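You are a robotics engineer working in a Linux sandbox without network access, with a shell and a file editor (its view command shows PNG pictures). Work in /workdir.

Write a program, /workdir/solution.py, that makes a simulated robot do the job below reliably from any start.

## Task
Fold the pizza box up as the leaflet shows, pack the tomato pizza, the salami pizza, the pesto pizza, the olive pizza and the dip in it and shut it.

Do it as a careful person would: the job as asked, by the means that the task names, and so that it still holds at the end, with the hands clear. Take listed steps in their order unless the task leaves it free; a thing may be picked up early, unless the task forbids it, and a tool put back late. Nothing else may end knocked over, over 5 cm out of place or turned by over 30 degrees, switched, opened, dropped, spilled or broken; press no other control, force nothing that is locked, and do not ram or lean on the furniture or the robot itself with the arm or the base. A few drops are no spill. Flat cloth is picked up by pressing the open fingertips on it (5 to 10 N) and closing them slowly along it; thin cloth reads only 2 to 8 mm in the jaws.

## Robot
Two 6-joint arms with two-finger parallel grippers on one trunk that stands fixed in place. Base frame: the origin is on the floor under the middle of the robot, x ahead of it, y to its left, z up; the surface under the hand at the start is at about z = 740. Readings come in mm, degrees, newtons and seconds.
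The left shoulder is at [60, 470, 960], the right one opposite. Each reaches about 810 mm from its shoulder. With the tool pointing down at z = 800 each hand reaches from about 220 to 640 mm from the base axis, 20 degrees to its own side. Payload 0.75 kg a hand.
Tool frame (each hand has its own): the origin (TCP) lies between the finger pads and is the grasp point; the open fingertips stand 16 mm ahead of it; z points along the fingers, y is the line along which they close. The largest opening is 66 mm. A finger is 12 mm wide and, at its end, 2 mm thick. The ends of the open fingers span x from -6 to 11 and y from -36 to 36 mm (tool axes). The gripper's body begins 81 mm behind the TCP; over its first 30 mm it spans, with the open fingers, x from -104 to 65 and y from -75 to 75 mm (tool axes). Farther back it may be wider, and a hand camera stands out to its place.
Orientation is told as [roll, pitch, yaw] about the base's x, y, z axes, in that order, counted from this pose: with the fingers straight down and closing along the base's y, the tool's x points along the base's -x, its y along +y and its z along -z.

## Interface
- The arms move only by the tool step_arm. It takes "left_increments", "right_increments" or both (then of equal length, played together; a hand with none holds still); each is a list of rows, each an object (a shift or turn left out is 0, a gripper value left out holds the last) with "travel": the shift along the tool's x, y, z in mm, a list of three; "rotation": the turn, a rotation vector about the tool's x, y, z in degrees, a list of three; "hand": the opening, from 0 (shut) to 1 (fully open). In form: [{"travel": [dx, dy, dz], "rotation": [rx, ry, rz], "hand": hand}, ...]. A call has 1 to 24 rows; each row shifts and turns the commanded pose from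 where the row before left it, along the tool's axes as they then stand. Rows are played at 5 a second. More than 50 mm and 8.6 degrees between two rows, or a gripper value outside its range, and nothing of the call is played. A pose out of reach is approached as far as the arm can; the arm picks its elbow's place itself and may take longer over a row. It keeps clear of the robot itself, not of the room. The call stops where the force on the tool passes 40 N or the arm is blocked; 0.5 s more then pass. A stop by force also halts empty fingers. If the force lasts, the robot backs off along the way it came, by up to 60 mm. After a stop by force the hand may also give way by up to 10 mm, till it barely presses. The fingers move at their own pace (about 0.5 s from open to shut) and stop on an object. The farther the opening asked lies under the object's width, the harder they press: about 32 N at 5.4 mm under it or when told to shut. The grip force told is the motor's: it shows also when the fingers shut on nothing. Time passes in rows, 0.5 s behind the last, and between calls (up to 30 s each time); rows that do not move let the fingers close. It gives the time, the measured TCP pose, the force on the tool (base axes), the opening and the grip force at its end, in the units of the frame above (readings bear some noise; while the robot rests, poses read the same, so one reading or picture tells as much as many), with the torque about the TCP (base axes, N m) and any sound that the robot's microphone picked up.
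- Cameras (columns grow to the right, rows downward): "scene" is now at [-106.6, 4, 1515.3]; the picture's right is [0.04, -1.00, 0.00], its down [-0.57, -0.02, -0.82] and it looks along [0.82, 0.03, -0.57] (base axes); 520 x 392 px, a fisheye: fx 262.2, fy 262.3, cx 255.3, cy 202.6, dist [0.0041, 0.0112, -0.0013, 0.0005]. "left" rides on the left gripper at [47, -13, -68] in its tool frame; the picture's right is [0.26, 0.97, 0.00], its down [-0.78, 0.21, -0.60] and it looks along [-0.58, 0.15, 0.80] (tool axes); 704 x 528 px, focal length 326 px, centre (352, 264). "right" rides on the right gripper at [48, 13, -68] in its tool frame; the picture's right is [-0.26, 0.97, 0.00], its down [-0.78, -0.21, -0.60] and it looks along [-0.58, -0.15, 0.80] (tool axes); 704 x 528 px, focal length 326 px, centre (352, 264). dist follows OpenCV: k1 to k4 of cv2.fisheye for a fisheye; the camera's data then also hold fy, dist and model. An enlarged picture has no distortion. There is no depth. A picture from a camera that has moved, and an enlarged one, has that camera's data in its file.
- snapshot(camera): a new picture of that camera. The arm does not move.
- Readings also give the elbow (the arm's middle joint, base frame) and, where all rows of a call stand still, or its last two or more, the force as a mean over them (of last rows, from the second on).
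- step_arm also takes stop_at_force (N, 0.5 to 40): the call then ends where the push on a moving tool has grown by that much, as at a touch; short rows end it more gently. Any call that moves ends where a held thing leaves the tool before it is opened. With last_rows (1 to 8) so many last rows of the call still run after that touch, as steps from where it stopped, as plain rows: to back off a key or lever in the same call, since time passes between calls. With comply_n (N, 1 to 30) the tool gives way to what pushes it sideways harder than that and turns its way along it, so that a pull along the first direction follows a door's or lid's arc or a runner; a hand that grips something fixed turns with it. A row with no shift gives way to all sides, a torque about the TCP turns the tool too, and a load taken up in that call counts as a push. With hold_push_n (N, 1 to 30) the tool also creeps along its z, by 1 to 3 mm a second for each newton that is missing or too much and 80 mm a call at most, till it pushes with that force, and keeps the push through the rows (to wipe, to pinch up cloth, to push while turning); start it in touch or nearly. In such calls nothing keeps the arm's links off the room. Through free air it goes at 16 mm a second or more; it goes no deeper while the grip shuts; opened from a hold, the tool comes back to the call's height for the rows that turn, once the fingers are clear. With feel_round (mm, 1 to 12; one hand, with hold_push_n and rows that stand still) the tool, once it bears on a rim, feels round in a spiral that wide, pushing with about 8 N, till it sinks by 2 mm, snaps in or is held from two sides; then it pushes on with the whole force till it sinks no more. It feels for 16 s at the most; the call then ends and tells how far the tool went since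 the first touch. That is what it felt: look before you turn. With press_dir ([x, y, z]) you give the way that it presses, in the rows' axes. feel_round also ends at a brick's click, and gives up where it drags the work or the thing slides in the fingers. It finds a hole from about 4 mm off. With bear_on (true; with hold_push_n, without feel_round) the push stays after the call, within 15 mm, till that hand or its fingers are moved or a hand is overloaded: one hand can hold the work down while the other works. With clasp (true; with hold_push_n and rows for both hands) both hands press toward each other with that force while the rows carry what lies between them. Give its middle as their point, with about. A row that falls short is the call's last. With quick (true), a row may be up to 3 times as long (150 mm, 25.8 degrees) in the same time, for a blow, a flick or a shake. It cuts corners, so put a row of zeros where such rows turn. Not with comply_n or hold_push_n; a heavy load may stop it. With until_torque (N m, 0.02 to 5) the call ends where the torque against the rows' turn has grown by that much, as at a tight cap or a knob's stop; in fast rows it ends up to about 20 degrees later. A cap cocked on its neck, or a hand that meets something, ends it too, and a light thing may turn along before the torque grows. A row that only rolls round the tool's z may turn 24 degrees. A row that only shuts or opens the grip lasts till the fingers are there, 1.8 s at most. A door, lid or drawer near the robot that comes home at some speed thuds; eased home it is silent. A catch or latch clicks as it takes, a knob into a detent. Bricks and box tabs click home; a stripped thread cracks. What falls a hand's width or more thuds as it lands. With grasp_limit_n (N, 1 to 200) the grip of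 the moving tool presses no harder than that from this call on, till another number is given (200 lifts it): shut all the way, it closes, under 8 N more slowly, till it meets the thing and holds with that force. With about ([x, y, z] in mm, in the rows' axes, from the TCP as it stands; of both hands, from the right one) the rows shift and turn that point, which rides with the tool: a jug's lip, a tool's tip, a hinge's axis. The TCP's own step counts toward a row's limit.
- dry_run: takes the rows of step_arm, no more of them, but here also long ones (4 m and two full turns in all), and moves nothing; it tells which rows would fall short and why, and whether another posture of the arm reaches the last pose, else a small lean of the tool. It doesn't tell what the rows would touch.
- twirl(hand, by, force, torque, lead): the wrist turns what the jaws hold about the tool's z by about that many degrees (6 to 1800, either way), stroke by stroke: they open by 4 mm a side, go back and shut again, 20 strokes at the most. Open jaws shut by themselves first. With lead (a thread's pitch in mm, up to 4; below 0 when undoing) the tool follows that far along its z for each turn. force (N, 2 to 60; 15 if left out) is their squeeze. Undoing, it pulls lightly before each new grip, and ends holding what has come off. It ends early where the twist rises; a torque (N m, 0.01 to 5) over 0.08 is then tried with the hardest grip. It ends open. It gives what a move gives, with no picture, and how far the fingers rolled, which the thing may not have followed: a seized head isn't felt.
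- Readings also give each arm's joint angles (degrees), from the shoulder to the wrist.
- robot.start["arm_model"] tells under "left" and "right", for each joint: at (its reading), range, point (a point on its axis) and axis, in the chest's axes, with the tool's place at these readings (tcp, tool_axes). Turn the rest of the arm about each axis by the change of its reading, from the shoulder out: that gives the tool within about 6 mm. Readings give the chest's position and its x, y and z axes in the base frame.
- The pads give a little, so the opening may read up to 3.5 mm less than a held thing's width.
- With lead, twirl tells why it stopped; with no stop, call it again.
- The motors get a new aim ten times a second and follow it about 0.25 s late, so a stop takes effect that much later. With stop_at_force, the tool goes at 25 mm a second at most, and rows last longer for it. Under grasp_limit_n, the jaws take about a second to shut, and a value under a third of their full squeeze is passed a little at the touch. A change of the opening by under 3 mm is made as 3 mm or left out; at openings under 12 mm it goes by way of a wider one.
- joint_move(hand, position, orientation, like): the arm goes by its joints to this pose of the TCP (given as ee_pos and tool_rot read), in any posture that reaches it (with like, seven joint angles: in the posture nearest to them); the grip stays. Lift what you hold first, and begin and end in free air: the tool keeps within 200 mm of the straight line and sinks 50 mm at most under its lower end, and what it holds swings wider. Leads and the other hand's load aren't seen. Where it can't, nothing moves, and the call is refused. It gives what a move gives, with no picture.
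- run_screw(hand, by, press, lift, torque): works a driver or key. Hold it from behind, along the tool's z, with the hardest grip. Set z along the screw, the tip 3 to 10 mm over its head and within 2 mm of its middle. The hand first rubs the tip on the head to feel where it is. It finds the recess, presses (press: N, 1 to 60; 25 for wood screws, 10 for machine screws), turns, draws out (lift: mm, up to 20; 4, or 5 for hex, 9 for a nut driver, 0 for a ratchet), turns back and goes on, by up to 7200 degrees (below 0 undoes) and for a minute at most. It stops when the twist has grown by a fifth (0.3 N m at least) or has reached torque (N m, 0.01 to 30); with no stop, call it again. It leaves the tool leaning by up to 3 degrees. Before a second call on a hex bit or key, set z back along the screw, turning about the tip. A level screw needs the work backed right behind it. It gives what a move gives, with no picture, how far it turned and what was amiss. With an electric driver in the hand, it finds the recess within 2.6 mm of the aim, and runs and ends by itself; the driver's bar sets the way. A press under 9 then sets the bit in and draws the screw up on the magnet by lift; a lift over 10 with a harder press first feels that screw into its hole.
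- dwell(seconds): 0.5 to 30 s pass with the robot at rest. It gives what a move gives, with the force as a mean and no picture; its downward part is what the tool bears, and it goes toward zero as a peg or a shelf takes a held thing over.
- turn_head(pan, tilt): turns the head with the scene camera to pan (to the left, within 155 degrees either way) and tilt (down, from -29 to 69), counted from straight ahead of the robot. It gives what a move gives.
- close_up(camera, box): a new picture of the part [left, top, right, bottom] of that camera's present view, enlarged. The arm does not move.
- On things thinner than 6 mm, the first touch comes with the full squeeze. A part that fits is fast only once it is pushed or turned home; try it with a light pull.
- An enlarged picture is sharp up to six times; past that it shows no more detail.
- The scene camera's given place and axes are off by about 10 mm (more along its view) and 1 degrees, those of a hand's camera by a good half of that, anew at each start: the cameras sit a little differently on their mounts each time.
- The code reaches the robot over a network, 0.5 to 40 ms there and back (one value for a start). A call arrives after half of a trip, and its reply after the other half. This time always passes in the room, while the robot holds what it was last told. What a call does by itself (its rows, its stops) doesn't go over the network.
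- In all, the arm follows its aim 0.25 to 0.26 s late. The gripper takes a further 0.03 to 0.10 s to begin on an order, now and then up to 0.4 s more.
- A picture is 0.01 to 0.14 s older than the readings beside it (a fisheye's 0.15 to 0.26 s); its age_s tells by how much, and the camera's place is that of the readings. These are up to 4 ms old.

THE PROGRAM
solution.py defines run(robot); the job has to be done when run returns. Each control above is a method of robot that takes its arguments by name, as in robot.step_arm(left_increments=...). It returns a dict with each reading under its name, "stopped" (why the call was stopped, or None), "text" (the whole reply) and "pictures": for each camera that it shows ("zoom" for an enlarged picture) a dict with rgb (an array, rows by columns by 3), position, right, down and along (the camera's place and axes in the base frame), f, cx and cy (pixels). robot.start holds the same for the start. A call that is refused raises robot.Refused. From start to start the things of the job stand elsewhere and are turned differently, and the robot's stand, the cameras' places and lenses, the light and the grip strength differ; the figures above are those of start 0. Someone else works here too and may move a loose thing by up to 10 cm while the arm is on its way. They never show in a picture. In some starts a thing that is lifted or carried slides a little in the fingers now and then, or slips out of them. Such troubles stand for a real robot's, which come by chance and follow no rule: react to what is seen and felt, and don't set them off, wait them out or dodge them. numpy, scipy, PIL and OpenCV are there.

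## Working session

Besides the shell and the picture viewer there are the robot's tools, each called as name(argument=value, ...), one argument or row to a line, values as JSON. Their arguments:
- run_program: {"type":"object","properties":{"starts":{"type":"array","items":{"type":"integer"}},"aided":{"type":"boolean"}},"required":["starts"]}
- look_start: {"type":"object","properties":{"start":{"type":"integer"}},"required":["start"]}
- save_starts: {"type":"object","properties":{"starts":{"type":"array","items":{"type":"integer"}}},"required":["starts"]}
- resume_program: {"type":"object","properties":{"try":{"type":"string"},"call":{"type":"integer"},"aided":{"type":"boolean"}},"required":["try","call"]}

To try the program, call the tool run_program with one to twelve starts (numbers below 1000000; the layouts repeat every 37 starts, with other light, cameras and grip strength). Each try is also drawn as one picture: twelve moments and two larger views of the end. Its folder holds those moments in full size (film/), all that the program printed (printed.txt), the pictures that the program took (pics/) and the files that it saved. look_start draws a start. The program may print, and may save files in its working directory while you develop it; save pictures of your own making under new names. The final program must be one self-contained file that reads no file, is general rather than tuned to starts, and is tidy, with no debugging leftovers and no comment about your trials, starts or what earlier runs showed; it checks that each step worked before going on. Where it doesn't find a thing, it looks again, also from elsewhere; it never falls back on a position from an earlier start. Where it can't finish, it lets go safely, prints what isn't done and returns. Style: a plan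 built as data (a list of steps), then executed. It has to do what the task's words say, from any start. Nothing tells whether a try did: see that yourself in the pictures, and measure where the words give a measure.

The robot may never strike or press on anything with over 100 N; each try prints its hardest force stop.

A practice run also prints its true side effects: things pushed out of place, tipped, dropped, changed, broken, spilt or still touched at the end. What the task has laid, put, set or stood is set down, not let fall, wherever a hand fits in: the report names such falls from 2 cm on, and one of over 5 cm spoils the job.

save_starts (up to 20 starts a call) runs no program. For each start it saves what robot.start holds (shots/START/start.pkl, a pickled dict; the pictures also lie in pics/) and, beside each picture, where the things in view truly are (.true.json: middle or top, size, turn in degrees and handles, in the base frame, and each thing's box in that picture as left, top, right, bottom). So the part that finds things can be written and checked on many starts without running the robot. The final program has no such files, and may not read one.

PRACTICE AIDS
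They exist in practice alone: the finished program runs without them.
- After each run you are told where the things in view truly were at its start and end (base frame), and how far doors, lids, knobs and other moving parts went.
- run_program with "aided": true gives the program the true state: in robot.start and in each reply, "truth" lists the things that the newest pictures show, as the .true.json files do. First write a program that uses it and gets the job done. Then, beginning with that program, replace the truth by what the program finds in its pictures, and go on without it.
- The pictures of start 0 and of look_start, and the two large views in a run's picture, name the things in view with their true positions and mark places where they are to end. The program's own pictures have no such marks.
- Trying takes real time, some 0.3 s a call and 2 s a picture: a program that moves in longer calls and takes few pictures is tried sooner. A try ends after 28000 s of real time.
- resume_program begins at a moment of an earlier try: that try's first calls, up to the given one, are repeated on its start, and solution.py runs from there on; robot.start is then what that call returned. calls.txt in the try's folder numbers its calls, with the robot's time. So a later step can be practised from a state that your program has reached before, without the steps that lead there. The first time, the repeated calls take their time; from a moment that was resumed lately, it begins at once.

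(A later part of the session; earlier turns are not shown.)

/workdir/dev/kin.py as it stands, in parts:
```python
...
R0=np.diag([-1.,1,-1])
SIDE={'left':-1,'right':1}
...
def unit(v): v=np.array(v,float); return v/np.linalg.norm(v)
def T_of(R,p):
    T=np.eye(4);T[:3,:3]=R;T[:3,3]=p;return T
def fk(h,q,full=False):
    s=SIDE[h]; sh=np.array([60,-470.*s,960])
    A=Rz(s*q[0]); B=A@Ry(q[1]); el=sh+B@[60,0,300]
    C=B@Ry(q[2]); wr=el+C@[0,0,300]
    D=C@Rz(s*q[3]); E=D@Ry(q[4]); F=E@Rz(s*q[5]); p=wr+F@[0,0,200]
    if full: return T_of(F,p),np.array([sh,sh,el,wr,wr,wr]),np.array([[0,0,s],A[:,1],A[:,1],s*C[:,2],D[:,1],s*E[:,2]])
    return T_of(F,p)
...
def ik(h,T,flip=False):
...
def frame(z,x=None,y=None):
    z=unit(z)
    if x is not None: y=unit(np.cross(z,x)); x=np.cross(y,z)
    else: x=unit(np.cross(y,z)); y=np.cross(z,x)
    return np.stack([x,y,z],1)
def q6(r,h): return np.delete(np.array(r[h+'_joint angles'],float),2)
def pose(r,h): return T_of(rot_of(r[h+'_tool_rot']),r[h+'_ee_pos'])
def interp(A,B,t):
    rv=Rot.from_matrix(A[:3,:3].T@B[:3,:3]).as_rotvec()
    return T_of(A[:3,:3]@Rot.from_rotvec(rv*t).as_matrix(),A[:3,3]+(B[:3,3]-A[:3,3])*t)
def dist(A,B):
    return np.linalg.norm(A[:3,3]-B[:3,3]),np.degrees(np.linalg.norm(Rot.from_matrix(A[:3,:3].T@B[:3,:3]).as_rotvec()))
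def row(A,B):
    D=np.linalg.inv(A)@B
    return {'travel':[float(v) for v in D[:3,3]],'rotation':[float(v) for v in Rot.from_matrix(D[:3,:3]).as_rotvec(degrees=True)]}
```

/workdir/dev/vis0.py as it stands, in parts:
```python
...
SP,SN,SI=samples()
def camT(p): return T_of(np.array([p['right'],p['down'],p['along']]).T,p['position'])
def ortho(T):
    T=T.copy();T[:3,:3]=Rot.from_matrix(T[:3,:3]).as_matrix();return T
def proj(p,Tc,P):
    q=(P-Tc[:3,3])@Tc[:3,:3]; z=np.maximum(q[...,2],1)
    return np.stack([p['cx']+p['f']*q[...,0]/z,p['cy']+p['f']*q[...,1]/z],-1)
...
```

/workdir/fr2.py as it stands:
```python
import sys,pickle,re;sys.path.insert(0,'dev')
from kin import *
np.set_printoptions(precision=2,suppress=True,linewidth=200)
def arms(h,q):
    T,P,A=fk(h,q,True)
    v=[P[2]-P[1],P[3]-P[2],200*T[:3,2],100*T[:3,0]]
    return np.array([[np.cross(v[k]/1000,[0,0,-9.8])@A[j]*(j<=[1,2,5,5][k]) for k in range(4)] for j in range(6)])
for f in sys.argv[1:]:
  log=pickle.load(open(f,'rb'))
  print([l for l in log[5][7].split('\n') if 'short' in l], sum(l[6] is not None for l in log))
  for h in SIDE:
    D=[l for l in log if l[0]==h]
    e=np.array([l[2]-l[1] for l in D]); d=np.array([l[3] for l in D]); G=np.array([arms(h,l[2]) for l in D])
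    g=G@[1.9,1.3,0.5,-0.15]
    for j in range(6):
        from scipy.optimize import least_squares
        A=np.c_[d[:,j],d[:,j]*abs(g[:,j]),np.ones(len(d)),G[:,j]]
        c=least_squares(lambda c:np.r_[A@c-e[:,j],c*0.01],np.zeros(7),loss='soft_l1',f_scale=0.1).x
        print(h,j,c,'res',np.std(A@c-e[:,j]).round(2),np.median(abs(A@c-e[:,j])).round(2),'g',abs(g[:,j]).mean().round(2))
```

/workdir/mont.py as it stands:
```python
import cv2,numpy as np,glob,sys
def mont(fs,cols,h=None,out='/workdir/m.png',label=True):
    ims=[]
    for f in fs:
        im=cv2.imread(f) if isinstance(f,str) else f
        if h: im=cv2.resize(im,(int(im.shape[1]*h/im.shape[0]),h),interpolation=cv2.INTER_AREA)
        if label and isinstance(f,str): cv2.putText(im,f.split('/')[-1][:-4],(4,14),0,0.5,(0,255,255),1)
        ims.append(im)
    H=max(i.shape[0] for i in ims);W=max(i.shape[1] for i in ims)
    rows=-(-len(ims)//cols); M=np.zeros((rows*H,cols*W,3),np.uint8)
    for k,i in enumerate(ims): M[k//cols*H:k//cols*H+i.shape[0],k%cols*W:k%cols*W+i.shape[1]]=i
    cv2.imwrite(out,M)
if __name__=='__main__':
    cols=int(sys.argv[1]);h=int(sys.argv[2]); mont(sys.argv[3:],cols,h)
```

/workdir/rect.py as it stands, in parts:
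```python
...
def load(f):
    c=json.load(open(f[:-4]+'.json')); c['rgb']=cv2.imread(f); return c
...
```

run_program(
  starts=[0,1],
)

```text
start 0: the program ran to its end; ended at 177 s after 91 calls; force stops 0; side effects: none; picture: runs/009_start0/film.png
truly, at the start (base frame, mm): pizza box middle [361.0, -110.0, 741.0], turned -4.0 degrees; tomato pizza middle [613.0, 162.0, 759.0], turned -91.0 degrees; pizza box inside top [361.0, -108.0, 743.0], turned -4.0 degrees; salami pizza middle [606.0, 64.0, 759.0], turned -96.0 degrees; pesto pizza middle [599.0, -34.0, 759.0], turned -92.0 degrees; olive pizza middle [592.0, -131.0, 759.0], turned -97.0 degrees; dip middle [586.0, -222.0, 763.0], turned -94.0 degrees; pizza box lid middle [378.0, 118.0, 741.0], turned to 0.0 degrees (shut 90.0, open 0.0); pizza box left lid wing middle [277.0, 129.0, 741.0], turned to 0.0 degrees (shut 90.0, open 0.0); pizza box front wall middle [352.0, -226.0, 741.0], turned to -0.0 degrees (shut 90.0, open 0.0); pizza box left side middle [250.0, -101.0, 741.0], turned to 0.0 degrees (shut 90.0, open 0.0); pizza box back wall middle [370.0, 7.0, 741.0], turned to -0.0 degrees (shut 90.0, open 0.0); pizza box left front ear middle [241.0, -218.0, 741.0], turned to -0.0 degrees (shut 90.0, open 0.0); pizza box wall top middle [350.0, -254.0, 741.0], turned to -0.0 degrees (shut 90.0, open 0.0); pizza box left back ear middle [259.0, 15.0, 741.0], turned to 0.0 degrees (shut 90.0, open 0.0); pizza box lid flap middle [387.0, 225.0, 741.0], turned to 0.0 degrees (shut 90.0, open 0.0)
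truly, at the end (base frame, mm): pizza box middle [361.0, -110.0, 741.0], turned -4.0 degrees; tomato pizza middle [613.0, 162.0, 759.0], turned -91.0 degrees; pizza box inside top [361.0, -108.0, 743.0], turned -4.0 degrees; salami pizza middle [606.0, 64.0, 759.0], turned -96.0 degrees; pesto pizza middle [599.0, -34.0, 759.0], turned -92.0 degrees; olive pizza middle [592.0, -131.0, 759.0], turned -97.0 degrees; dip middle [586.0, -222.0, 763.0], turned -94.0 degrees; pizza box lid flap middle [387.0, 225.0, 741.0], turned to 0.0 degrees (shut 90.0, open 0.0); pizza box right side middle [472.0, -118.0, 741.0], turned to 0.0 degrees (shut 90.0, open 0.0); pizza box right front ear middle [463.0, -235.0, 741.0], turned to -0.0 degrees (shut 90.0, open 0.0); pizza box right lid wing middle [480.0, 114.0, 741.0], turned to 0.0 degrees (shut 90.0, open 0.0); pizza box lid middle [378.0, 118.0, 741.0], turned to 0.0 degrees (shut 90.0, open 0.0); pizza box front wall middle [352.0, -226.0, 741.0], turned to -0.0 degrees (shut 90.0, open 0.0); pizza box wall top middle [350.0, -254.0, 741.0], turned to -0.0 degrees (shut 90.0, open 0.0); pizza box inner wall middle [348.0, -282.0, 741.0], turned to 0.0 degrees (shut 90.0, open 0.0); pizza box right back ear middle [481.0, -2.0, 741.0], turned to 0.0 degrees (shut 90.0, open 0.0)
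truly, parts that move: pizza box lid turns from 90 (shut) to 0 (open) degrees: 0 at the start, 0 to 0 on the way, 0 at the end; pizza box left lid wing turns from 90 (shut) to 0 (open) degrees: 0 at the start, 0 to 0 on the way, 0 at the end; pizza box front wall turns from 90 (shut) to 0 (open) degrees: -0 at the start, -0 to -0 on the way, -0 at the end; pizza box left side turns from 90 (shut) to 0 (open) degrees: 0 at the start, 0 to 0 on the way, 0 at the end; pizza box back wall turns from 90 (shut) to 0 (open) degrees: -0 at the start, -0 to -0 on the way, -0 at the end; pizza box left front ear turns from 90 (shut) to 0 (open) degrees: -0 at the start, -0 to -0 on the way, -0 at the end; pizza box wall top turns from 90 (shut) to 0 (open) degrees: -0 at the start, -0 to -0 on the way, -0 at the end; pizza box left back ear turns from 90 (shut) to 0 (open) degrees: 0 at the start, 0 to 0 on the way, 0 at the end

start 1: the program ran to its end; ended at 177 s after 91 calls; force stops 0; side effects: none; picture: runs/009_start1/film.png
truly, at the start (base frame, mm): pizza box middle [339.0, -141.0, 741.0], turned 2.0 degrees; tomato pizza middle [591.0, 44.0, 759.0], turned -86.0 degrees; pizza box inside top [339.0, -139.0, 743.0], turned 2.0 degrees; salami pizza middle [594.0, -53.0, 759.0], turned -91.0 degrees; pesto pizza middle [596.0, -151.0, 759.0], turned -87.0 degrees; olive pizza middle [599.0, -249.0, 759.0], turned -92.0 degrees; dip middle [601.0, -340.0, 763.0], turned -89.0 degrees; microphone handle middle [468.0, -557.0, 792.0], turned -90.0 degrees; pizza box lid middle [331.0, 87.0, 741.0], turned to 0.0 degrees (shut 90.0, open 0.0); pizza box back wall middle [335.0, -24.0, 741.0], turned to -0.0 degrees (shut 90.0, open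 0.0); pizza box right lid wing middle [433.0, 94.0, 741.0], turned to 0.0 degrees (shut 90.0, open 0.0); battery barrel middle [348.0, -547.0, 783.0], turned -90.0 degrees; pizza box right back ear middle [446.0, -21.0, 741.0], turned to 0.0 degrees (shut 90.0, open 0.0); pizza box inner wall middle [345.0, -314.0, 741.0], turned to 0.0 degrees (shut 90.0, open 0.0); pizza box right front ear middle [454.0, -255.0, 741.0], turned to -0.0 degrees (shut 90.0, open 0.0); pizza box left lid wing middle [230.0, 87.0, 741.0], turned to 0.0 degrees (shut 90.0, open 0.0)
truly, at the end (base frame, mm): pizza box middle [339.0, -141.0, 741.0], turned 2.0 degrees; tomato pizza middle [591.0, 44.0, 759.0], turned -86.0 degrees; pizza box inside top [339.0, -139.0, 743.0], turned 2.0 degrees; salami pizza middle [594.0, -53.0, 759.0], turned -91.0 degrees; pesto pizza middle [596.0, -151.0, 759.0], turned -87.0 degrees; olive pizza middle [599.0, -249.0, 759.0], turned -92.0 degrees; dip middle [601.0, -340.0, 763.0], turned -89.0 degrees; pizza box right side middle [450.0, -137.0, 741.0], turned to 0.0 degrees (shut 90.0, open 0.0); pizza box right front ear middle [454.0, -255.0, 741.0], turned to -0.0 degrees (shut 90.0, open 0.0); pizza box right lid wing middle [433.0, 94.0, 741.0], turned to 0.0 degrees (shut 90.0, open 0.0); pizza box lid flap middle [328.0, 194.0, 741.0], turned to 0.0 degrees (shut 90.0, open 0.0); pizza box lid middle [331.0, 87.0, 741.0], turned to 0.0 degrees (shut 90.0, open 0.0); pizza box front wall middle [343.0, -258.0, 741.0], turned to -0.0 degrees (shut 90.0, open 0.0); serving board middle [604.0, -145.0, 745.0], turned -89.0 degrees; pizza box right back ear middle [446.0, -21.0, 741.0], turned to 0.0 degrees (shut 90.0, open 0.0); pizza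 box wall top middle [344.0, -286.0, 741.0], turned to -0.0 degrees (shut 90.0, open 0.0)
truly, parts that move: pizza box lid turns from 90 (shut) to 0 (open) degrees: 0 at the start, 0 to 0 on the way, 0 at the end; pizza box back wall turns from 90 (shut) to 0 (open) degrees: -0 at the start, -0 to -0 on the way, -0 at the end; pizza box right lid wing turns from 90 (shut) to 0 (open) degrees: 0 at the start, 0 to 0 on the way, 0 at the end; pizza box right back ear turns from 90 (shut) to 0 (open) degrees: 0 at the start, 0 to 0 on the way, 0 at the end; pizza box inner wall turns from 90 (shut) to 0 (open) degrees: 0 at the start, 0 to 0 on the way, 0 at the end; pizza box right front ear turns from 90 (shut) to 0 (open) degrees: -0 at the start, -0 to -0 on the way, -0 at the end; pizza box left lid wing turns from 90 (shut) to 0 (open) degrees: 0 at the start, 0 to 0 on the way, 0 at the end; pizza box wall top turns from 90 (shut) to 0 (open) degrees: -0 at the start, -0 to -0 on the way, -0 at the end
```

```bash
cd /workdir; python3 fr2.py runs/*/fric.pkl
```

```text
[] 0
left 0 [-0.18  0.    0.07  0.    0.    0.    0.  ] res 1.53 0.08 g 0.0
left 1 [-0.54 -0.1  -0.94  0.42  0.23  0.02 -0.06] res 2.04 0.09 g 5.76
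left 2 [-0.37 -0.03  0.15  0.   -0.07  0.15  0.06] res 2.83 0.12 g 3.11
left 3 [-0.14 -0.08  0.57 -0.    0.    0.    0.14] res 13.2 0.14 g 0.26
left 4 [-0.3   0.01  0.08  0.   -0.   -0.14 -0.19] res 3.52 0.15 g 0.3
left 5 [-0.21  0.99 -0.29  0.    0.    0.   -0.27] res 41.96 0.16 g 0.05
right 0 [-0.15  0.    0.15  0.    0.    0.    0.  ] res 0.44 0.1 g 0.0
right 1 [-0.57 -0.09 -0.88  0.31  0.31  0.05 -0.06] res 1.12 0.07 g 6.02
right 2 [-0.44 -0.02  0.37  0.   -0.11 -0.02  0.05] res 1.63 0.13 g 3.14
right 3 [-0.11 -0.16  0.06 -0.   -0.   -0.24  0.01] res 1.47 0.19 g 0.3
right 4 [-0.19 -0.1   0.05  0.    0.    0.19 -0.08] res 0.72 0.1 g 0.29
right 5 [-0.19  0.11  0.23  0.    0.    0.    0.22] res 3.48 0.23 g 0.04
[] 0
left 0 [-0.16  0.    0.02  0.    0.    0.    0.  ] res 1.52 0.11 g 0.0
left 1 [-0.71 -0.07 -0.84  0.47  0.1   0.02 -0.12] res 2.02 0.14 g 5.75
left 2 [-0.4  -0.02  0.02 -0.    0.06  0.17  0.12] res 2.81 0.13 g 3.11
left 3 [-0.21 -0.11  0.59 -0.    0.   -0.06  0.07] res 13.06 0.23 g 0.26
left 4 [-0.19 -0.24 -0.1  -0.   -0.   -0.3  -0.14] res 3.51 0.17 g 0.3
left 5 [-0.2  -1.2  -0.46  0.    0.    0.   -0.39] res 42.13 0.26 g 0.04
right 0 [-0.18  0.    0.2   0.    0.    0.    0.  ] res 0.45 0.09 g 0.0
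right 1 [-0.55 -0.07 -1.21  0.18  0.52  0.07 -0.07] res 1.11 0.1 g 6.03
right 2 [-0.62  0.04  0.24  0.   -0.1   0.03  0.03] res 1.61 0.11 g 3.15
right 3 [-0.17 -0.09 -0.67  0.   -0.   -0.43  0.04] res 1.5 0.24 g 0.3
right 4 [-0.17 -0.25 -0.23 -0.   -0.    0.26 -0.29] res 0.76 0.15 g 0.29
right 5 [-0.22  0.87  0.52  0.    0.    0.    0.4 ] res 3.51 0.25 g 0.04
```

```bash
cd /workdir; python3 - <<'E'
import sys,pickle,re;sys.path.insert(0,'dev')
from kin import *
np.set_printoptions(precision=2,suppress=True,linewidth=200)
log=pickle.load(open('runs/009_start0/fric.pkl','rb'))
for h in SIDE:
  D=[l for l in log if l[0]==h]
  for k in range(0,60,2):
    a,b=D[k],D[k+1]
    Ta=fk(h,a[1]); 
    print(h[0],k,a[1].round(0),'mid',((a[2]-a[1])+(b[2]-b[1]))/2,'half',-a[3]*((a[2]-a[1])-(b[2]-b[1]))/2,[x[:100] for x in a[7].split('\n') if not re.match(r'(left|right|chest|head|clock)',x)])
E
```

```text
l 0 [ 26.  49.  58.  21. 105.  92.] mid [ 0.04  0.69 -0.05  0.33  0.03 -0.22] half [0.1  1.33 0.54 0.18 0.34 0.14] []
l 2 [ 33.  16. 107.  29.  74.  75.] mid [-0.01  0.1   0.1   0.34  0.09 -0.18] half [0.22 0.95 0.36 0.26 0.48 0.13] []
l 4 [ 52.  12. 102.  -0.  69.  43.] mid [ 0.04 -0.12  0.17  0.07 -0.06  0.01] half [0.22 0.89 0.61 0.2  0.16 0.17] []
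l 6 [23. 14. 96.  5. 45. 13.] mid [-0.27  0.21  0.38  1.32  0.16 -0.62] half [ 0.16  1.    0.56 -0.06  0.32  0.02] []
l 8 [ 22.  -5. 132.  17.  61.  46.] mid [ 0.02 -0.25  0.02  0.66  0.24 -0.17] half [0.16 0.84 0.41 0.1  0.31 0.14] []
l 10 [ 28.  59.  40.  11. 112. -62.] mid [-0.08  0.87 -0.38  0.6   0.26  0.24] half [0.16 1.37 0.44 0.17 0.4  0.13] []
l 12 [  11.   20.   98.   60.   51. -127.] mid [-0.07  0.48  0.27  0.94  0.31 -0.39] half [0.15 1.12 0.58 0.19 0.37 0.14] []
l 14 [ 24.  10. 126.  27.  67. -34.] mid [ 0.09 -0.04  0.02  0.69  0.13 -0.32] half [0.22 1.03 0.44 0.16 0.26 0.26] []
l 16 [ 46.  15. 111.  -2.  63.  19.] mid [ 0.03  0.1  -0.18  0.49  0.28 -0.19] half [0.14 1.17 0.42 0.09 0.25 0.2 ] []
l 18 [  24.    1.  140.  104.   29. -106.] mid [ 0.43 -0.16  0.14  0.44  0.05  0.35] half [ 0.23  0.93  0.5  -0.06  0.24 -0.01] []
l 20 [ 16.  21. 124.  50.  77.  19.] mid [ 0.35  0.    0.01  0.67  0.27 -0.26] half [0.22 1.13 0.54 0.18 0.23 0.26] []
l 22 [ 46.   4. 121. -13.  62.  55.] mid [ 0.16 -0.13 -0.12  0.37  0.25 -0.1 ] half [ 0.1   1.01  0.49  0.29  0.34 -0.02] []
l 24 [ 25.  20.  86.   6.  73. 157.] mid [-0.09  0.38 -0.05  0.76  0.31 -0.36] half [0.26 1.16 0.5  0.27 0.43 0.15] []
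l 26 [ 18.  18. 114.  60.  63. -40.] mid [0.16 0.28 0.02 0.53 0.44 0.05] half [0.29 0.95 0.4  0.22 0.06 0.29] []
l 28 [ 24.  30.  92. -24.  58. 149.] mid [ 0.21  0.36  0.12  0.92 -0.04 -0.33] half [0.17 1.13 0.32 0.01 0.07 0.03] []
l 30 [ 50.  10. 125. -60.  36. 144.] mid [ 0.05 -0.07 -0.08  0.49 -0.15 -0.23] half [0.27 1.1  0.55 0.15 0.48 0.12] []
l 32 [16. 25. 95. 12. 79. 98.] mid [ 0.11  0.42  0.05  0.67  0.1  -0.48] half [0.1  1.14 0.53 0.04 0.34 0.25] []
l 34 [ 14.  23. 122.  86.  44.  67.] mid [0.36 0.16 0.05 0.34 0.3  0.25] half [0.19 1.04 0.41 0.27 0.33 0.04] []
l 36 [ 45.  -4. 123.   4.  58.  20.] mid [ 0.06  0.05 -0.21  0.34  0.26 -0.29] half [0.17 1.01 0.52 0.09 0.25 0.33] []
l 38 [ 18.   6. 118.  24.  77.  64.] mid [-0.    0.22 -0.16  0.59  0.34 -0.54] half [0.13 1.06 0.44 0.25 0.24 0.27] []
l 40 [ 12.   9. 118.  46.  38.  71.] mid [ 0.02  0.42 -0.15  0.94  0.68 -0.52] half [ 0.18  1.07  0.49  0.39  0.18 -0.03] []
l 42 [41. 15. 92. 15. 83. 55.] mid [-0.01  0.15  0.03  0.39  0.12 -0.35] half [0.16 1.1  0.59 0.16 0.36 0.25] []
l 44 [ 14.  50.  69.  31. 109. -51.] mid [ 0.23  0.95 -0.5   0.71  0.51 -0.07] half [0.21 1.48 0.13 0.13 0.03 0.05] []
l 46 [ 39.  16. 106. -16.  52. -42.] mid [ 0.07  0.17 -0.21  0.7   0.24 -0.69] half [0.22 1.18 0.57 0.11 0.29 0.19] []
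l 48 [ 10.  12. 126.  46.  50. -24.] mid [ 0.06  0.21 -0.03  0.81  0.66 -0.55] half [0.24 1.15 0.58 0.13 0.45 0.12] []
l 50 [ 15.  45.  63.  49.  88. -39.] mid [ 0.15  1.16 -0.75  0.47  0.63  0.41] half [0.16 1.43 0.4  0.26 0.32 0.1 ] []
l 52 [ 27.   9. 114.  18.  80.  86.] mid [ 0.03  0.15 -0.26  0.38  0.3  -0.44] half [0.14 0.97 0.46 0.13 0.35 0.13] []
l 54 [ 32.  16. 118.  39.  80.  51.] mid [ 0.06  0.1  -0.14  0.23  0.39 -0.42] half [0.23 0.99 0.43 0.22 0.23 0.22] []
l 56 [ 41.  -5. 121. -16.  55. -48.] mid [ 0.01 -0.11  0.01  0.53 -0.01 -0.23] half [0.05 0.85 0.48 0.3  0.26 0.  ] []
l 58 [ 29.  27. 104.  58.  23.  67.] mid [   8.49  -11.27   15.96  -72.59  -19.74 -233.9 ] half [ 1.02  0.54 -0.25  6.89  1.23  6.36] []
r 0 [29. 28. 93.  9. 80. 16.] mid [ 0.11  0.61 -0.08  0.26  0.03 -0.09] half [0.09 1.24 0.6  0.19 0.39 0.14] []
r 2 [  20.   13.  132.   75.   44. -104.] mid [ 0.23  0.07  0.16  0.42  0.02 -0.11] half [0.29 0.93 0.47 0.14 0.38 0.04] []
r 4 [ 31.  22.  86.  16.  59. -66.] mid [-0.02  0.5   0.11  0.19  0.18 -0.04] half [ 0.23  1.17  0.57  0.29  0.18 -0.02] []
r 6 [ 37.  38.  64.  26.  96. -36.] mid [-0.01  0.69  0.05  0.02  0.07 -0.08] half [0.17 1.28 0.54 0.19 0.25 0.32] []
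r 8 [ 28.  42.  62.  10. 107. -35.] mid [ 0.03  0.81 -0.11  0.22 -0.01  0.03] half [0.16 1.28 0.47 0.26 0.33 0.09] []
r 10 [ 46.   4. 126. -37.  43.  64.] mid [ 0.11  0.1   0.17 -0.23 -0.07  0.54] half [0.12 0.92 0.4  0.09 0.22 0.35] []
r 12 [ 39.  24.  86. -11.  59.  68.] mid [ 0.09  0.46  0.27  0.08 -0.14  0.2 ] half [ 0.23  1.18  0.4  -0.02  0.05  0.29] []
r 14 [ 45.   2. 121.  -4.  72.  33.] mid [ 0.14  0.04  0.14 -0.13 -0.16  0.24] half [0.17 0.99 0.53 0.15 0.33 0.39] []
r 16 [ 42.  28.  98. -14.  59.  92.] mid [0.05 0.41 0.04 0.05 0.11 0.06] half [ 0.07  1.22  0.36 -0.06 -0.   -0.07] []
r 18 [ 23.  16. 105.  12.  82.  25.] mid [-0.04  0.24  0.18  0.29 -0.1  -0.14] half [0.14 1.11 0.45 0.3  0.18 0.33] []
r 20 [ 35.  25.  92. -16.  55.  77.] mid [0.14 0.53 0.06 0.02 0.16 0.28] half [ 0.21  1.26  0.51  0.35  0.25 -0.02] []
r 22 [ -2.  16. 134.  56.  71.   9.] mid [ 0.27  0.09  0.22  0.63  0.06 -0.15] half [0.18 0.97 0.53 0.26 0.35 0.24] []
r 24 [ 22.  22.  80.  -1.  77. -74.] mid [ 0.05  0.43  0.25  0.29 -0.04  0.05] half [0.14 1.31 0.4  0.19 0.12 0.25] []
r 26 [ 38.  17. 107.  -3.  45.  88.] mid [ 0.1   0.5  -0.06 -0.02  0.11  0.23] half [0.15 1.16 0.54 0.13 0.3  0.1 ] []
r 28 [ 11.  50.  66.  40. 113. -79.] mid [-0.    0.64  0.25  0.28 -0.14  0.02] half [0.25 1.26 0.23 0.39 0.11 0.24] []
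r 30 [ 23.  19. 108.  80.  27. -28.] mid [ 0.2   0.42  0.22  0.11 -0.24  0.26] half [ 0.1   1.23  0.48 -0.03  0.33 -0.  ] []
r 32 [  18.   20.  131.   76.   53. -160.] mid [ 0.31  0.04  0.06  0.17 -0.16  0.23] half [0.19 1.02 0.58 0.03 0.31 0.15] []
r 34 [ 37.   9. 123.  21.  38. -38.] mid [ 0.25  0.15 -0.08 -0.34  0.06  0.75] half [ 0.02  1.03  0.5  -0.17  0.24  0.53] []
r 36 [ 18.   6. 135.  74.  68.  -6.] mid [ 0.33  0.03  0.07  0.29 -0.22  0.08] half [0.2  1.05 0.55 0.14 0.14 0.17] []
r 38 [ 22.  13. 115.  21.  67.  67.] mid [ 0.11  0.27  0.07  0.41 -0.01  0.01] half [0.15 1.02 0.37 0.26 0.2  0.41] []
r 40 [ 18.  16. 108.  31.  38. -52.] mid [ 0.16  0.41 -0.   -0.14  0.2   0.66] half [0.12 1.15 0.49 0.29 0.16 0.18] []
r 42 [ 33.  -7. 132.  15.  32. -80.] mid [ 0.3   0.03 -0.11 -0.49  0.28  0.94] half [0.12 0.94 0.47 0.   0.23 0.35] []
r 44 [ 14.  20. 130. 101.  35. -10.] mid [ 0.37  0.12  0.13  0.27 -0.27  0.41] half [ 0.03  1.12  0.39 -0.09  0.11  0.01] []
r 46 [ 13.  12. 122.  49.  34.  93.] mid [ 0.32  0.08  0.21 -0.06 -0.05  0.72] half [0.11 1.03 0.46 0.34 0.35 0.1 ] []
r 48 [19. 35. 92. 74. 58. 57.] mid [ 0.13  0.52  0.17  0.17 -0.21  0.42] half [0.13 1.37 0.73 0.32 0.35 0.06] []
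r 50 [ -7.   1. 145.  78.  56. -37.] mid [ 0.66 -0.39  0.58  1.09 -0.18  0.24] half [ 0.1   0.97  0.35 -0.    0.35  0.  ] []
r 52 [ 36.  33.  86. -21.  53.  -5.] mid [ 0.12  0.79 -0.34  0.15  0.67  0.37] half [0.21 1.24 0.47 0.25 0.36 0.24] []
r 54 [   8.   29.   90.   33.   87. -110.] mid [ 0.07  0.36  0.45  0.42 -0.2   0.22] half [0.13 1.23 0.58 0.14 0.21 0.36] []
r 56 [ 46.  13.  98.   9.  72. -66.] mid [ 0.26  0.47 -0.18 -0.12  0.02  1.  ] half [0.18 1.11 0.42 0.05 0.09 0.24] []
r 58 [36. 33. 80. -2. 45. -9.] mid [  2.46  -5.66   9.01   8.1    4.06 -19.03] half [-0.04  1.78  1.31 -0.36  0.05  0.17] []
```

```bash
cd /workdir; cat > dev/bot.py <<'E'
from kin import *
import pickle
np.set_printoptions(precision=1,suppress=True,linewidth=200)
inv=np.linalg.inv
def load_on_shoulder(h,q):
    T,P,A=fk(h,q,True)
    return np.cross(1.9*(P[2]-P[1])+1.3*(P[3]-P[2])+100*T[:3,2]-15*T[:3,0],[0,0,-0.0098])@A[1]
def band(h,q):
    g=load_on_shoulder(h,q)
    return np.array([0,0.2*(g-5),0,0,0,0]),np.array([0.17,0.55+0.09*g,0.47,0.15,0.25,0.15])
def near_ik(h,T,q0):
    best=None
    for flip in (False,True):
        q=ik(h,T,flip)
        if q is None: raise ValueError(f'{h} out of reach {T[:3,3]}')
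        if best is None or abs(q-q0).sum()<abs(best-q0).sum(): best=q
    return best
class Arm:
    def __init__(s,h,r):
        s.h=h; s.cmd=pose(r,h); s.q=q6(r,h); s.q=near_ik(h,s.cmd,s.q); s.qd=s.q.copy(); s.sense=np.zeros(6); s.bias=np.zeros(6)
        s.dq=np.zeros(6); s.base=np.eye(4); s.mount=None; s.width=r[h+'_width']; s.grip=s.width; s.goal=s.true()
    def true(s): return s.base@fk(s.h,s.q+s.dq)
    def joints(s,T): return near_ik(s.h,inv(s.base)@T,s.qd+s.dq)-s.dq
    def aim(s,T,ff=True):
        q=s.joints(T); d=q-s.qd
        if ff: s.sense=np.clip(s.sense+d/0.04,-1,1)
        s.qd=q; s.goal=T; mid,half=band(s.h,q)
        return fk(s.h,q-mid+s.sense*half-s.bias)
    def read(s,r):
        s.q=near_ik(s.h,pose(r,s.h),q6(r,s.h)); s.width=r[s.h+'_width']; s.force=np.array(r[s.h+'_force'])
    def learn(s):
        s.bias=s.bias+np.clip((s.q-s.qd)*(abs(s.sense)>0.9)*0.7,-0.6,0.6)
class Bot:
    def __init__(s,robot):
        s.robot=robot; s.r=robot.start; s.arm={h:Arm(h,s.r) for h in SIDE}; s.n=0; s.truth={}; s.note(s.r); s.verbose=True
    def __getstate__(s): return {k:v for k,v in s.__dict__.items() if k not in('robot','r')}
    def note(s,r):
        for t in r.get('truth') or []: s.truth[t['name'].replace('pizza box ','')]=dict(t,n=s.n)
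    def call(s,name,**kw):
        r=getattr(s.robot,name)(**kw); s.n+=1; s.note(r)
        if 'left_ee_pos' in r:
            s.r=r
            for a in s.arm.values(): a.read(r)
        return r
    def play(s,paths,ff=True,**kw):
        """paths: {hand:[(T,width or None),...]} one entry a row"""
        n=max(len(p) for p in paths.values()); rows={h:[] for h in paths}; cmds={h:[] for h in paths}
        for i in range(n):
            nxt={}
            for h,p in paths.items():
                a=s.arm[h]; T,w=p[min(i,len(p)-1)]
                nxt[h]=(a.cmd,a.aim(T,ff) if i<len(p) and T is not None else a.cmd,w)
            m=max(int(max(dist(A,B)[0]/48,dist(A,B)[1]/8.4))+1 for A,B,w in nxt.values())
            for h,(A,B,w) in nxt.items():
                a=s.arm[h]
                for k in range(m):
                    rw=row(interp(A,B,k/m),interp(A,B,(k+1)/m))
                    if w is not None: rw['hand']=float(np.clip(w/66,0,1)); a.grip=w
                    rows[h].append(rw)
                a.cmd=B
        n=len(next(iter(rows.values()))); k=-(-n//24); size=-(-n//k)
        for i in range(0,n,size):
            r=s.call('step_arm',**{h+'_increments':v[i:i+size] for h,v in rows.items()},**kw)
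            extra=[x for x in r['text'].split('\n') if not x.startswith(('left_','right_','chest','head','clock','left joints','right joints'))]
            if extra: print('  #',s.n,extra)
            if r['stopped']:
                print('STOPPED',r['stopped'])
                for h in paths:
                    a=s.arm[h]; a.cmd=pose(r,h); a.qd=a.q.copy(); a.sense[:]=0; a.goal=a.true()
                break
        return r
    def line(s,h,T,w=None,step=25,turn=7,start=None):
        A=s.arm[h].goal if start is None else start; d,a=dist(A,T); n=int(max(d/step,a/turn))+1
        return [(interp(A,T,(i+1)/n),w) for i in range(n)]
    def via(s,h,Ts,w=None,step=25,turn=7):
        out=[];A=None
        for T in Ts: out+=s.line(h,T,w,step,turn,A);A=T
        return out
    def err(s,h):
        a=s.arm[h]; return (a.true()@[0,0,16,1]-a.goal@[0,0,16,1])[:3]
    def settle(s,h,tol=0.7,tries=4):
        a=s.arm[h]
        for i in range(tries):
            a.learn()
            if np.linalg.norm(s.err(h))<tol: break
            a.qd=a.q.copy(); s.play({h:[(a.goal,None)]})
    def go(s,h,Ts,w=None,step=25,turn=7,free=True,tol=None,tag='',**kw):
        if not isinstance(Ts,list): Ts=[Ts]
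        r=s.play({h:s.via(h,Ts,w,step,turn)},**kw); e=s.err(h)
        if tol: s.settle(h,tol)
        elif free: s.arm[h].learn()
        if s.verbose: print(s.n,h[0],tag,'err',e,s.err(h) if tol else '','F',s.arm[h].force,'w',s.arm[h].width,s.angles())
        return r
    def angles(s):
        ab=lambda n:''.join(w[0] for w in n.split()) if n not in('lid flap','lid') else n.split()[-1]
        b=s.truth.get('pizza box')
        return ' '.join(f"{ab(n)}={t['now']:.0f}" for n,t in s.truth.items() if 'now' in t and t['n']==s.n and abs(t['now'])>0.6)+(f" box{b['centre']}{b['yaw']:.0f} t{b['tilt']}" if b and b['n']==s.n else '')
    def snap(s,cam): return s.call('snapshot',camera=cam)['pictures'][cam]
    def zoom(s,P,size=87):
        p=s.scene; q=(np.array(P)-p['position'])@np.array([p['right'],p['down'],p['along']]).T
        r=np.hypot(q[0],q[1]); th=np.arctan2(r,q[2]); x=p['cx']+p['f']*th*q[0]/r; y=p['cy']+p['f']*th*q[1]/r
        return s.call('close_up',camera='scene',box=[int(x-size/2),int(y-size/2),int(x+size/2),int(y+size/2)])['pictures']['zoom']
    def head(s,pan,tilt):
        s.call('turn_head',pan=pan,tilt=tilt); s.scene=s.snap('scene')
    def save(s,name):
        pickle.dump(s,open(f'/workdir/ck/{name}.pkl','wb')); print('CHECKPOINT',name,s.n)
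    @staticmethod
    def load(robot,name):
        s=pickle.load(open(f'/workdir/ck/{name}.pkl','rb')); s.robot=robot; s.r=robot.start; return s
def cal0(b):
    for h,c in pickle.load(open('/workdir/dev/cal_start0.pkl','rb')).items():
        a=b.arm[h]; a.dq=c['dq']; a.mount=c['mount']; a.base=c['base']; a.goal=a.true()
def at(R,p,tip=(2.5,0,16.5)): return T_of(R,np.array(p,float)-R@np.array(tip,float))
E
mkdir -p ck; cat > solution.py <<'E'
import sys
sys.path.insert(0,'/workdir/dev')
from bot import *
def run(robot):
    b=Bot(robot); cal0(b)
    b.go('left',T_of(R0,[300,380,1000]))
    b.head(-5,50); c=np.array(b.scene['position']); out=[]
    P=np.array([360,-60,880.]); ray=unit(P+[0,-70,0]-c)
    z=unit(np.cross(ray,np.cross([0,1,0],ray)))
    for R in (frame(z,x=-ray),frame(z,y=ray),):
        for w in (66,0):
            b.go('right',T_of(R,P),w,tol=0.7); b.go('right',T_of(R,P),w)
            p=b.zoom(P-R[:,2]*70,100); out.append((b.arm['right'].true(),p))
    pickle.dump(out,open('grip.pkl','wb'))
E
cat > gv.py <<'E'
import sys,pickle;sys.path.insert(0,'dev')
from vis0 import *
from mont import mont
ims=[]
for k,(T,p) in enumerate(pickle.load(open(sys.argv[1],'rb'))):
    a,z=np.meshgrid(np.arange(-120,120,1/3),np.arange(-190,40,1/3))
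    P=np.stack([0*a,a,z] if k<2 else [a,0*a,z],-1)@T[:3,:3].T+T[:3,3]
    m=proj(p,ortho(camT(p)),P).astype(np.float32)-.5
    im=cv2.remap((255*(p['rgb'][...,::-1]/255.)**0.55).astype(np.uint8),m[...,0],m[...,1],cv2.INTER_CUBIC)
    for x in range(-120,121,20): cv2.line(im,((x+120)*3,0),((x+120)*3,700),(0,0,255) if x==0 else (0,160,0),1); cv2.putText(im,str(x),((x+120)*3,12),0,0.4,(0,255,255))
    for x in range(-180,41,20): cv2.line(im,(0,(x+190)*3),(800,(x+190)*3),(0,0,255) if x==0 else (0,160,0),1); cv2.putText(im,str(x),(0,(x+190)*3),0,0.4,(0,255,255))
    ims.append(im)
mont(ims,2)
E
```

```text
(no output)
```

run_program(
  starts=[0],
  aided=true,
)

```text
start 0: the program ran to its end; ended at 26 s after 29 calls; force stops 0; side effects: none; picture: runs/010_start0/film.png
truly, at the start (base frame, mm): pizza box middle [361.0, -110.0, 741.0], turned -4.0 degrees; tomato pizza middle [613.0, 162.0, 759.0], turned -91.0 degrees; pizza box inside top [361.0, -108.0, 743.0], turned -4.0 degrees; salami pizza middle [606.0, 64.0, 759.0], turned -96.0 degrees; pesto pizza middle [599.0, -34.0, 759.0], turned -92.0 degrees; olive pizza middle [592.0, -131.0, 759.0], turned -97.0 degrees; dip middle [586.0, -222.0, 763.0], turned -94.0 degrees; pizza box lid middle [378.0, 118.0, 741.0], turned to 0.0 degrees (shut 90.0, open 0.0); pizza box left lid wing middle [277.0, 129.0, 741.0], turned to 0.0 degrees (shut 90.0, open 0.0); pizza box front wall middle [352.0, -226.0, 741.0], turned to -0.0 degrees (shut 90.0, open 0.0); pizza box left side middle [250.0, -101.0, 741.0], turned to 0.0 degrees (shut 90.0, open 0.0); pizza box back wall middle [370.0, 7.0, 741.0], turned to -0.0 degrees (shut 90.0, open 0.0); pizza box left front ear middle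 [241.0, -218.0, 741.0], turned to -0.0 degrees (shut 90.0, open 0.0); pizza box wall top middle [350.0, -254.0, 741.0], turned to -0.0 degrees (shut 90.0, open 0.0); pizza box left back ear middle [259.0, 15.0, 741.0], turned to 0.0 degrees (shut 90.0, open 0.0); pizza box lid flap middle [387.0, 225.0, 741.0], turned to 0.0 degrees (shut 90.0, open 0.0)
truly, at the end (base frame, mm): pizza box middle [361.0, -110.0, 741.0], turned -4.0 degrees; tomato pizza middle [613.0, 162.0, 759.0], turned -91.0 degrees; pizza box inside top [361.0, -108.0, 743.0], turned -4.0 degrees; salami pizza middle [606.0, 64.0, 759.0], turned -96.0 degrees; pesto pizza middle [599.0, -34.0, 759.0], turned -92.0 degrees; olive pizza middle [592.0, -131.0, 759.0], turned -97.0 degrees; dip middle [586.0, -222.0, 763.0], turned -94.0 degrees; pizza box back wall middle [370.0, 7.0, 741.0], turned to -0.0 degrees (shut 90.0, open 0.0); pizza box left side middle [250.0, -101.0, 741.0], turned to 0.0 degrees (shut 90.0, open 0.0); pizza box left back ear middle [259.0, 15.0, 741.0], turned to 0.0 degrees (shut 90.0, open 0.0); pizza box right side middle [472.0, -118.0, 741.0], turned to 0.0 degrees (shut 90.0, open 0.0); pizza box right back ear middle [481.0, -2.0, 741.0], turned to 0.0 degrees (shut 90.0, open 0.0); pizza box front wall middle [352.0, -226.0, 741.0], turned to -0.0 degrees (shut 90.0, open 0.0); pizza box lid middle [378.0, 118.0, 741.0], turned to 0.0 degrees (shut 90.0, open 0.0); pizza box wall top middle [350.0, -254.0, 741.0], turned to -0.0 degrees (shut 90.0, open 0.0); pizza box left front ear middle [241.0, -218.0, 741.0], turned to -0.0 degrees (shut 90.0, open 0.0)
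truly, parts that move: pizza box lid turns from 90 (shut) to 0 (open) degrees: 0 at the start, 0 to 0 on the way, 0 at the end; pizza box left lid wing turns from 90 (shut) to 0 (open) degrees: 0 at the start, 0 to 0 on the way, 0 at the end; pizza box front wall turns from 90 (shut) to 0 (open) degrees: -0 at the start, -0 to -0 on the way, -0 at the end; pizza box left side turns from 90 (shut) to 0 (open) degrees: 0 at the start, 0 to 0 on the way, 0 at the end; pizza box back wall turns from 90 (shut) to 0 (open) degrees: -0 at the start, -0 to -0 on the way, -0 at the end; pizza box left front ear turns from 90 (shut) to 0 (open) degrees: -0 at the start, -0 to -0 on the way, -0 at the end; pizza box wall top turns from 90 (shut) to 0 (open) degrees: -0 at the start, -0 to -0 on the way, -0 at the end; pizza box left back ear turns from 90 (shut) to 0 (open) degrees: 0 at the start, 0 to 0 on the way, 0 at the end
1 l  err [-0.7 -0.8 -1.6]  F [ 3.1 -1.8  1.4] w 66.0  box[361.0, -110.0, 741.0]-4 t0
7 r  err [-0.7  0.4 -0.3] [0.4 0.1 0.5] F [ 1.3  0.6 -2. ] w 66.0  box[361.0, -110.0, 741.0]-4 t0
8 r  err [0.1 0.4 0.7]  F [ 1.8  0.2 -2.3] w 66.0  box[361.0, -110.0, 741.0]-4 t0
13 r  err [-0.2  1.   1.4] [ 0.4 -0.1 -0.5] F [-1.  -0.6 -0.9] w 0.0  box[361.0, -110.0, 741.0]-4 t0
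14 r  err [ 0.6 -0.  -0.3]  F [-0.9 -0.8 -3. ] w 0.0  box[361.0, -110.0, 741.0]-4 t0
20 r  err [1.1 0.5 1.1] [-0.3  0.2 -0.8] F [-0.7 -0.3  1.5] w 66.0  box[361.0, -110.0, 741.0]-4 t0
21 r  err [-0.3  0.2 -1.1]  F [-1.6 -0.3  1.6] w 66.0  box[361.0, -110.0, 741.0]-4 t0
27 r  err [ 1.3 -0.3 -2.1] [0.1 0.4 1.1] F [-1.7 -1.7  1.5] w 0.0  box[361.0, -110.0, 741.0]-4 t0
28 r  err [0.2 0.5 1.2]  F [-1.6 -1.4  0.4] w 0.0  box[361.0, -110.0, 741.0]-4 t0
```

```bash
cd /workdir; python3 gv.py runs/010_start0/grip.pkl
```

```text
(no output)
```

View /workdir/m.png

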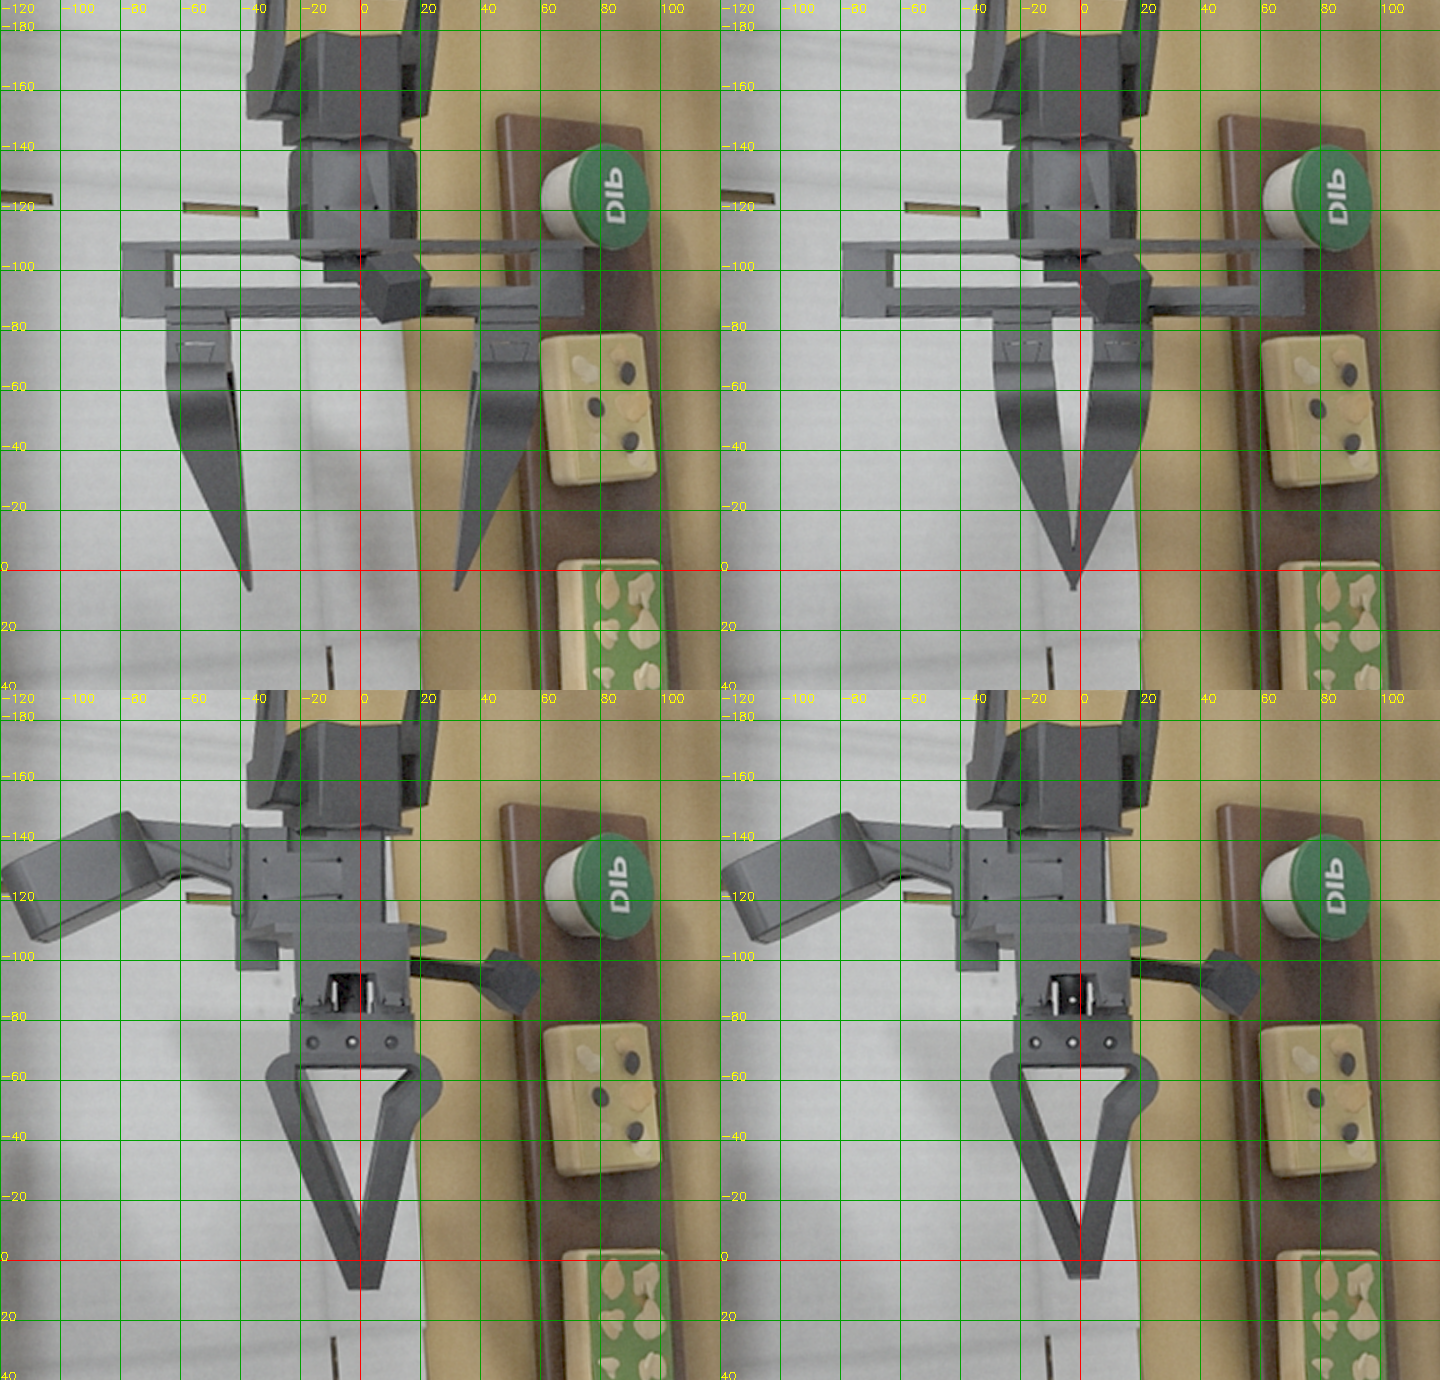

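```bash
cd /workdir; cat >> dev/bot.py <<'E'
def D(*v): return unit(v)
sind=lambda a:np.sin(np.radians(a)); cosd=lambda a:np.cos(np.radians(a))
def boxT(b):
    t=b.truth['pizza box']; return T_of(Rz(t['yaw']),[*t['centre'][:2],740])
E
cat > solution.py <<'E'
import sys
sys.path.insert(0,'/workdir/dev')
from bot import *
def run(robot):
    b=Bot(robot); cal0(b)
    B=T_of(Rz(-4.34),[361.1,-109.6,740])
    b.head(-5,55)
    RL=frame(D(0,-0.7,-0.7),x=[-1,0,0])
    b.go('left',B@at(RL,[0,55,30]),0)
    b.go('left',B@at(RL,[0,55,10]),0,step=8)
    b.go('left',B@at(RL,[0,55,2]),0,step=3,free=False,tag='press')
    al,be=25,25
    def RR(al,be): return frame(cosd(be)*D(-sind(al),0,-cosd(al))+sind(be)*D(0,1,0),y=[cosd(al),0,-sind(al)])
    R=RR(al,be); tip=(2.5,33,16.5)
    b.go('right',B@at(R,[142,-40,60],tip),66)
    b.go('right',B@at(R,[142,-40,10],tip),66,step=10,tol=0.7)
    look=lambda: b.zoom((B@[110,-30,30,1])[:3])
    look()
    for z in (5,3,2,1,0): b.go('right',B@at(R,[142,-40,z],tip),step=2,free=False,tag=f'z{z}')
    b.snap('right')
    for u in (139,137,135,133): b.go('right',B@at(R,[u,-40,1],tip),step=1,free=False,tag=f'u{u}')
    b.snap('right')
    for u,z in ((132,3),(131,6),(129,9),(122,12)): b.go('right',B@at(R,[u,-40,z],tip),step=1,free=False,tag=f'u{u} z{z}')
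    b.snap('right');look()
    b.save('a')
E
```

```text
(no output)
```

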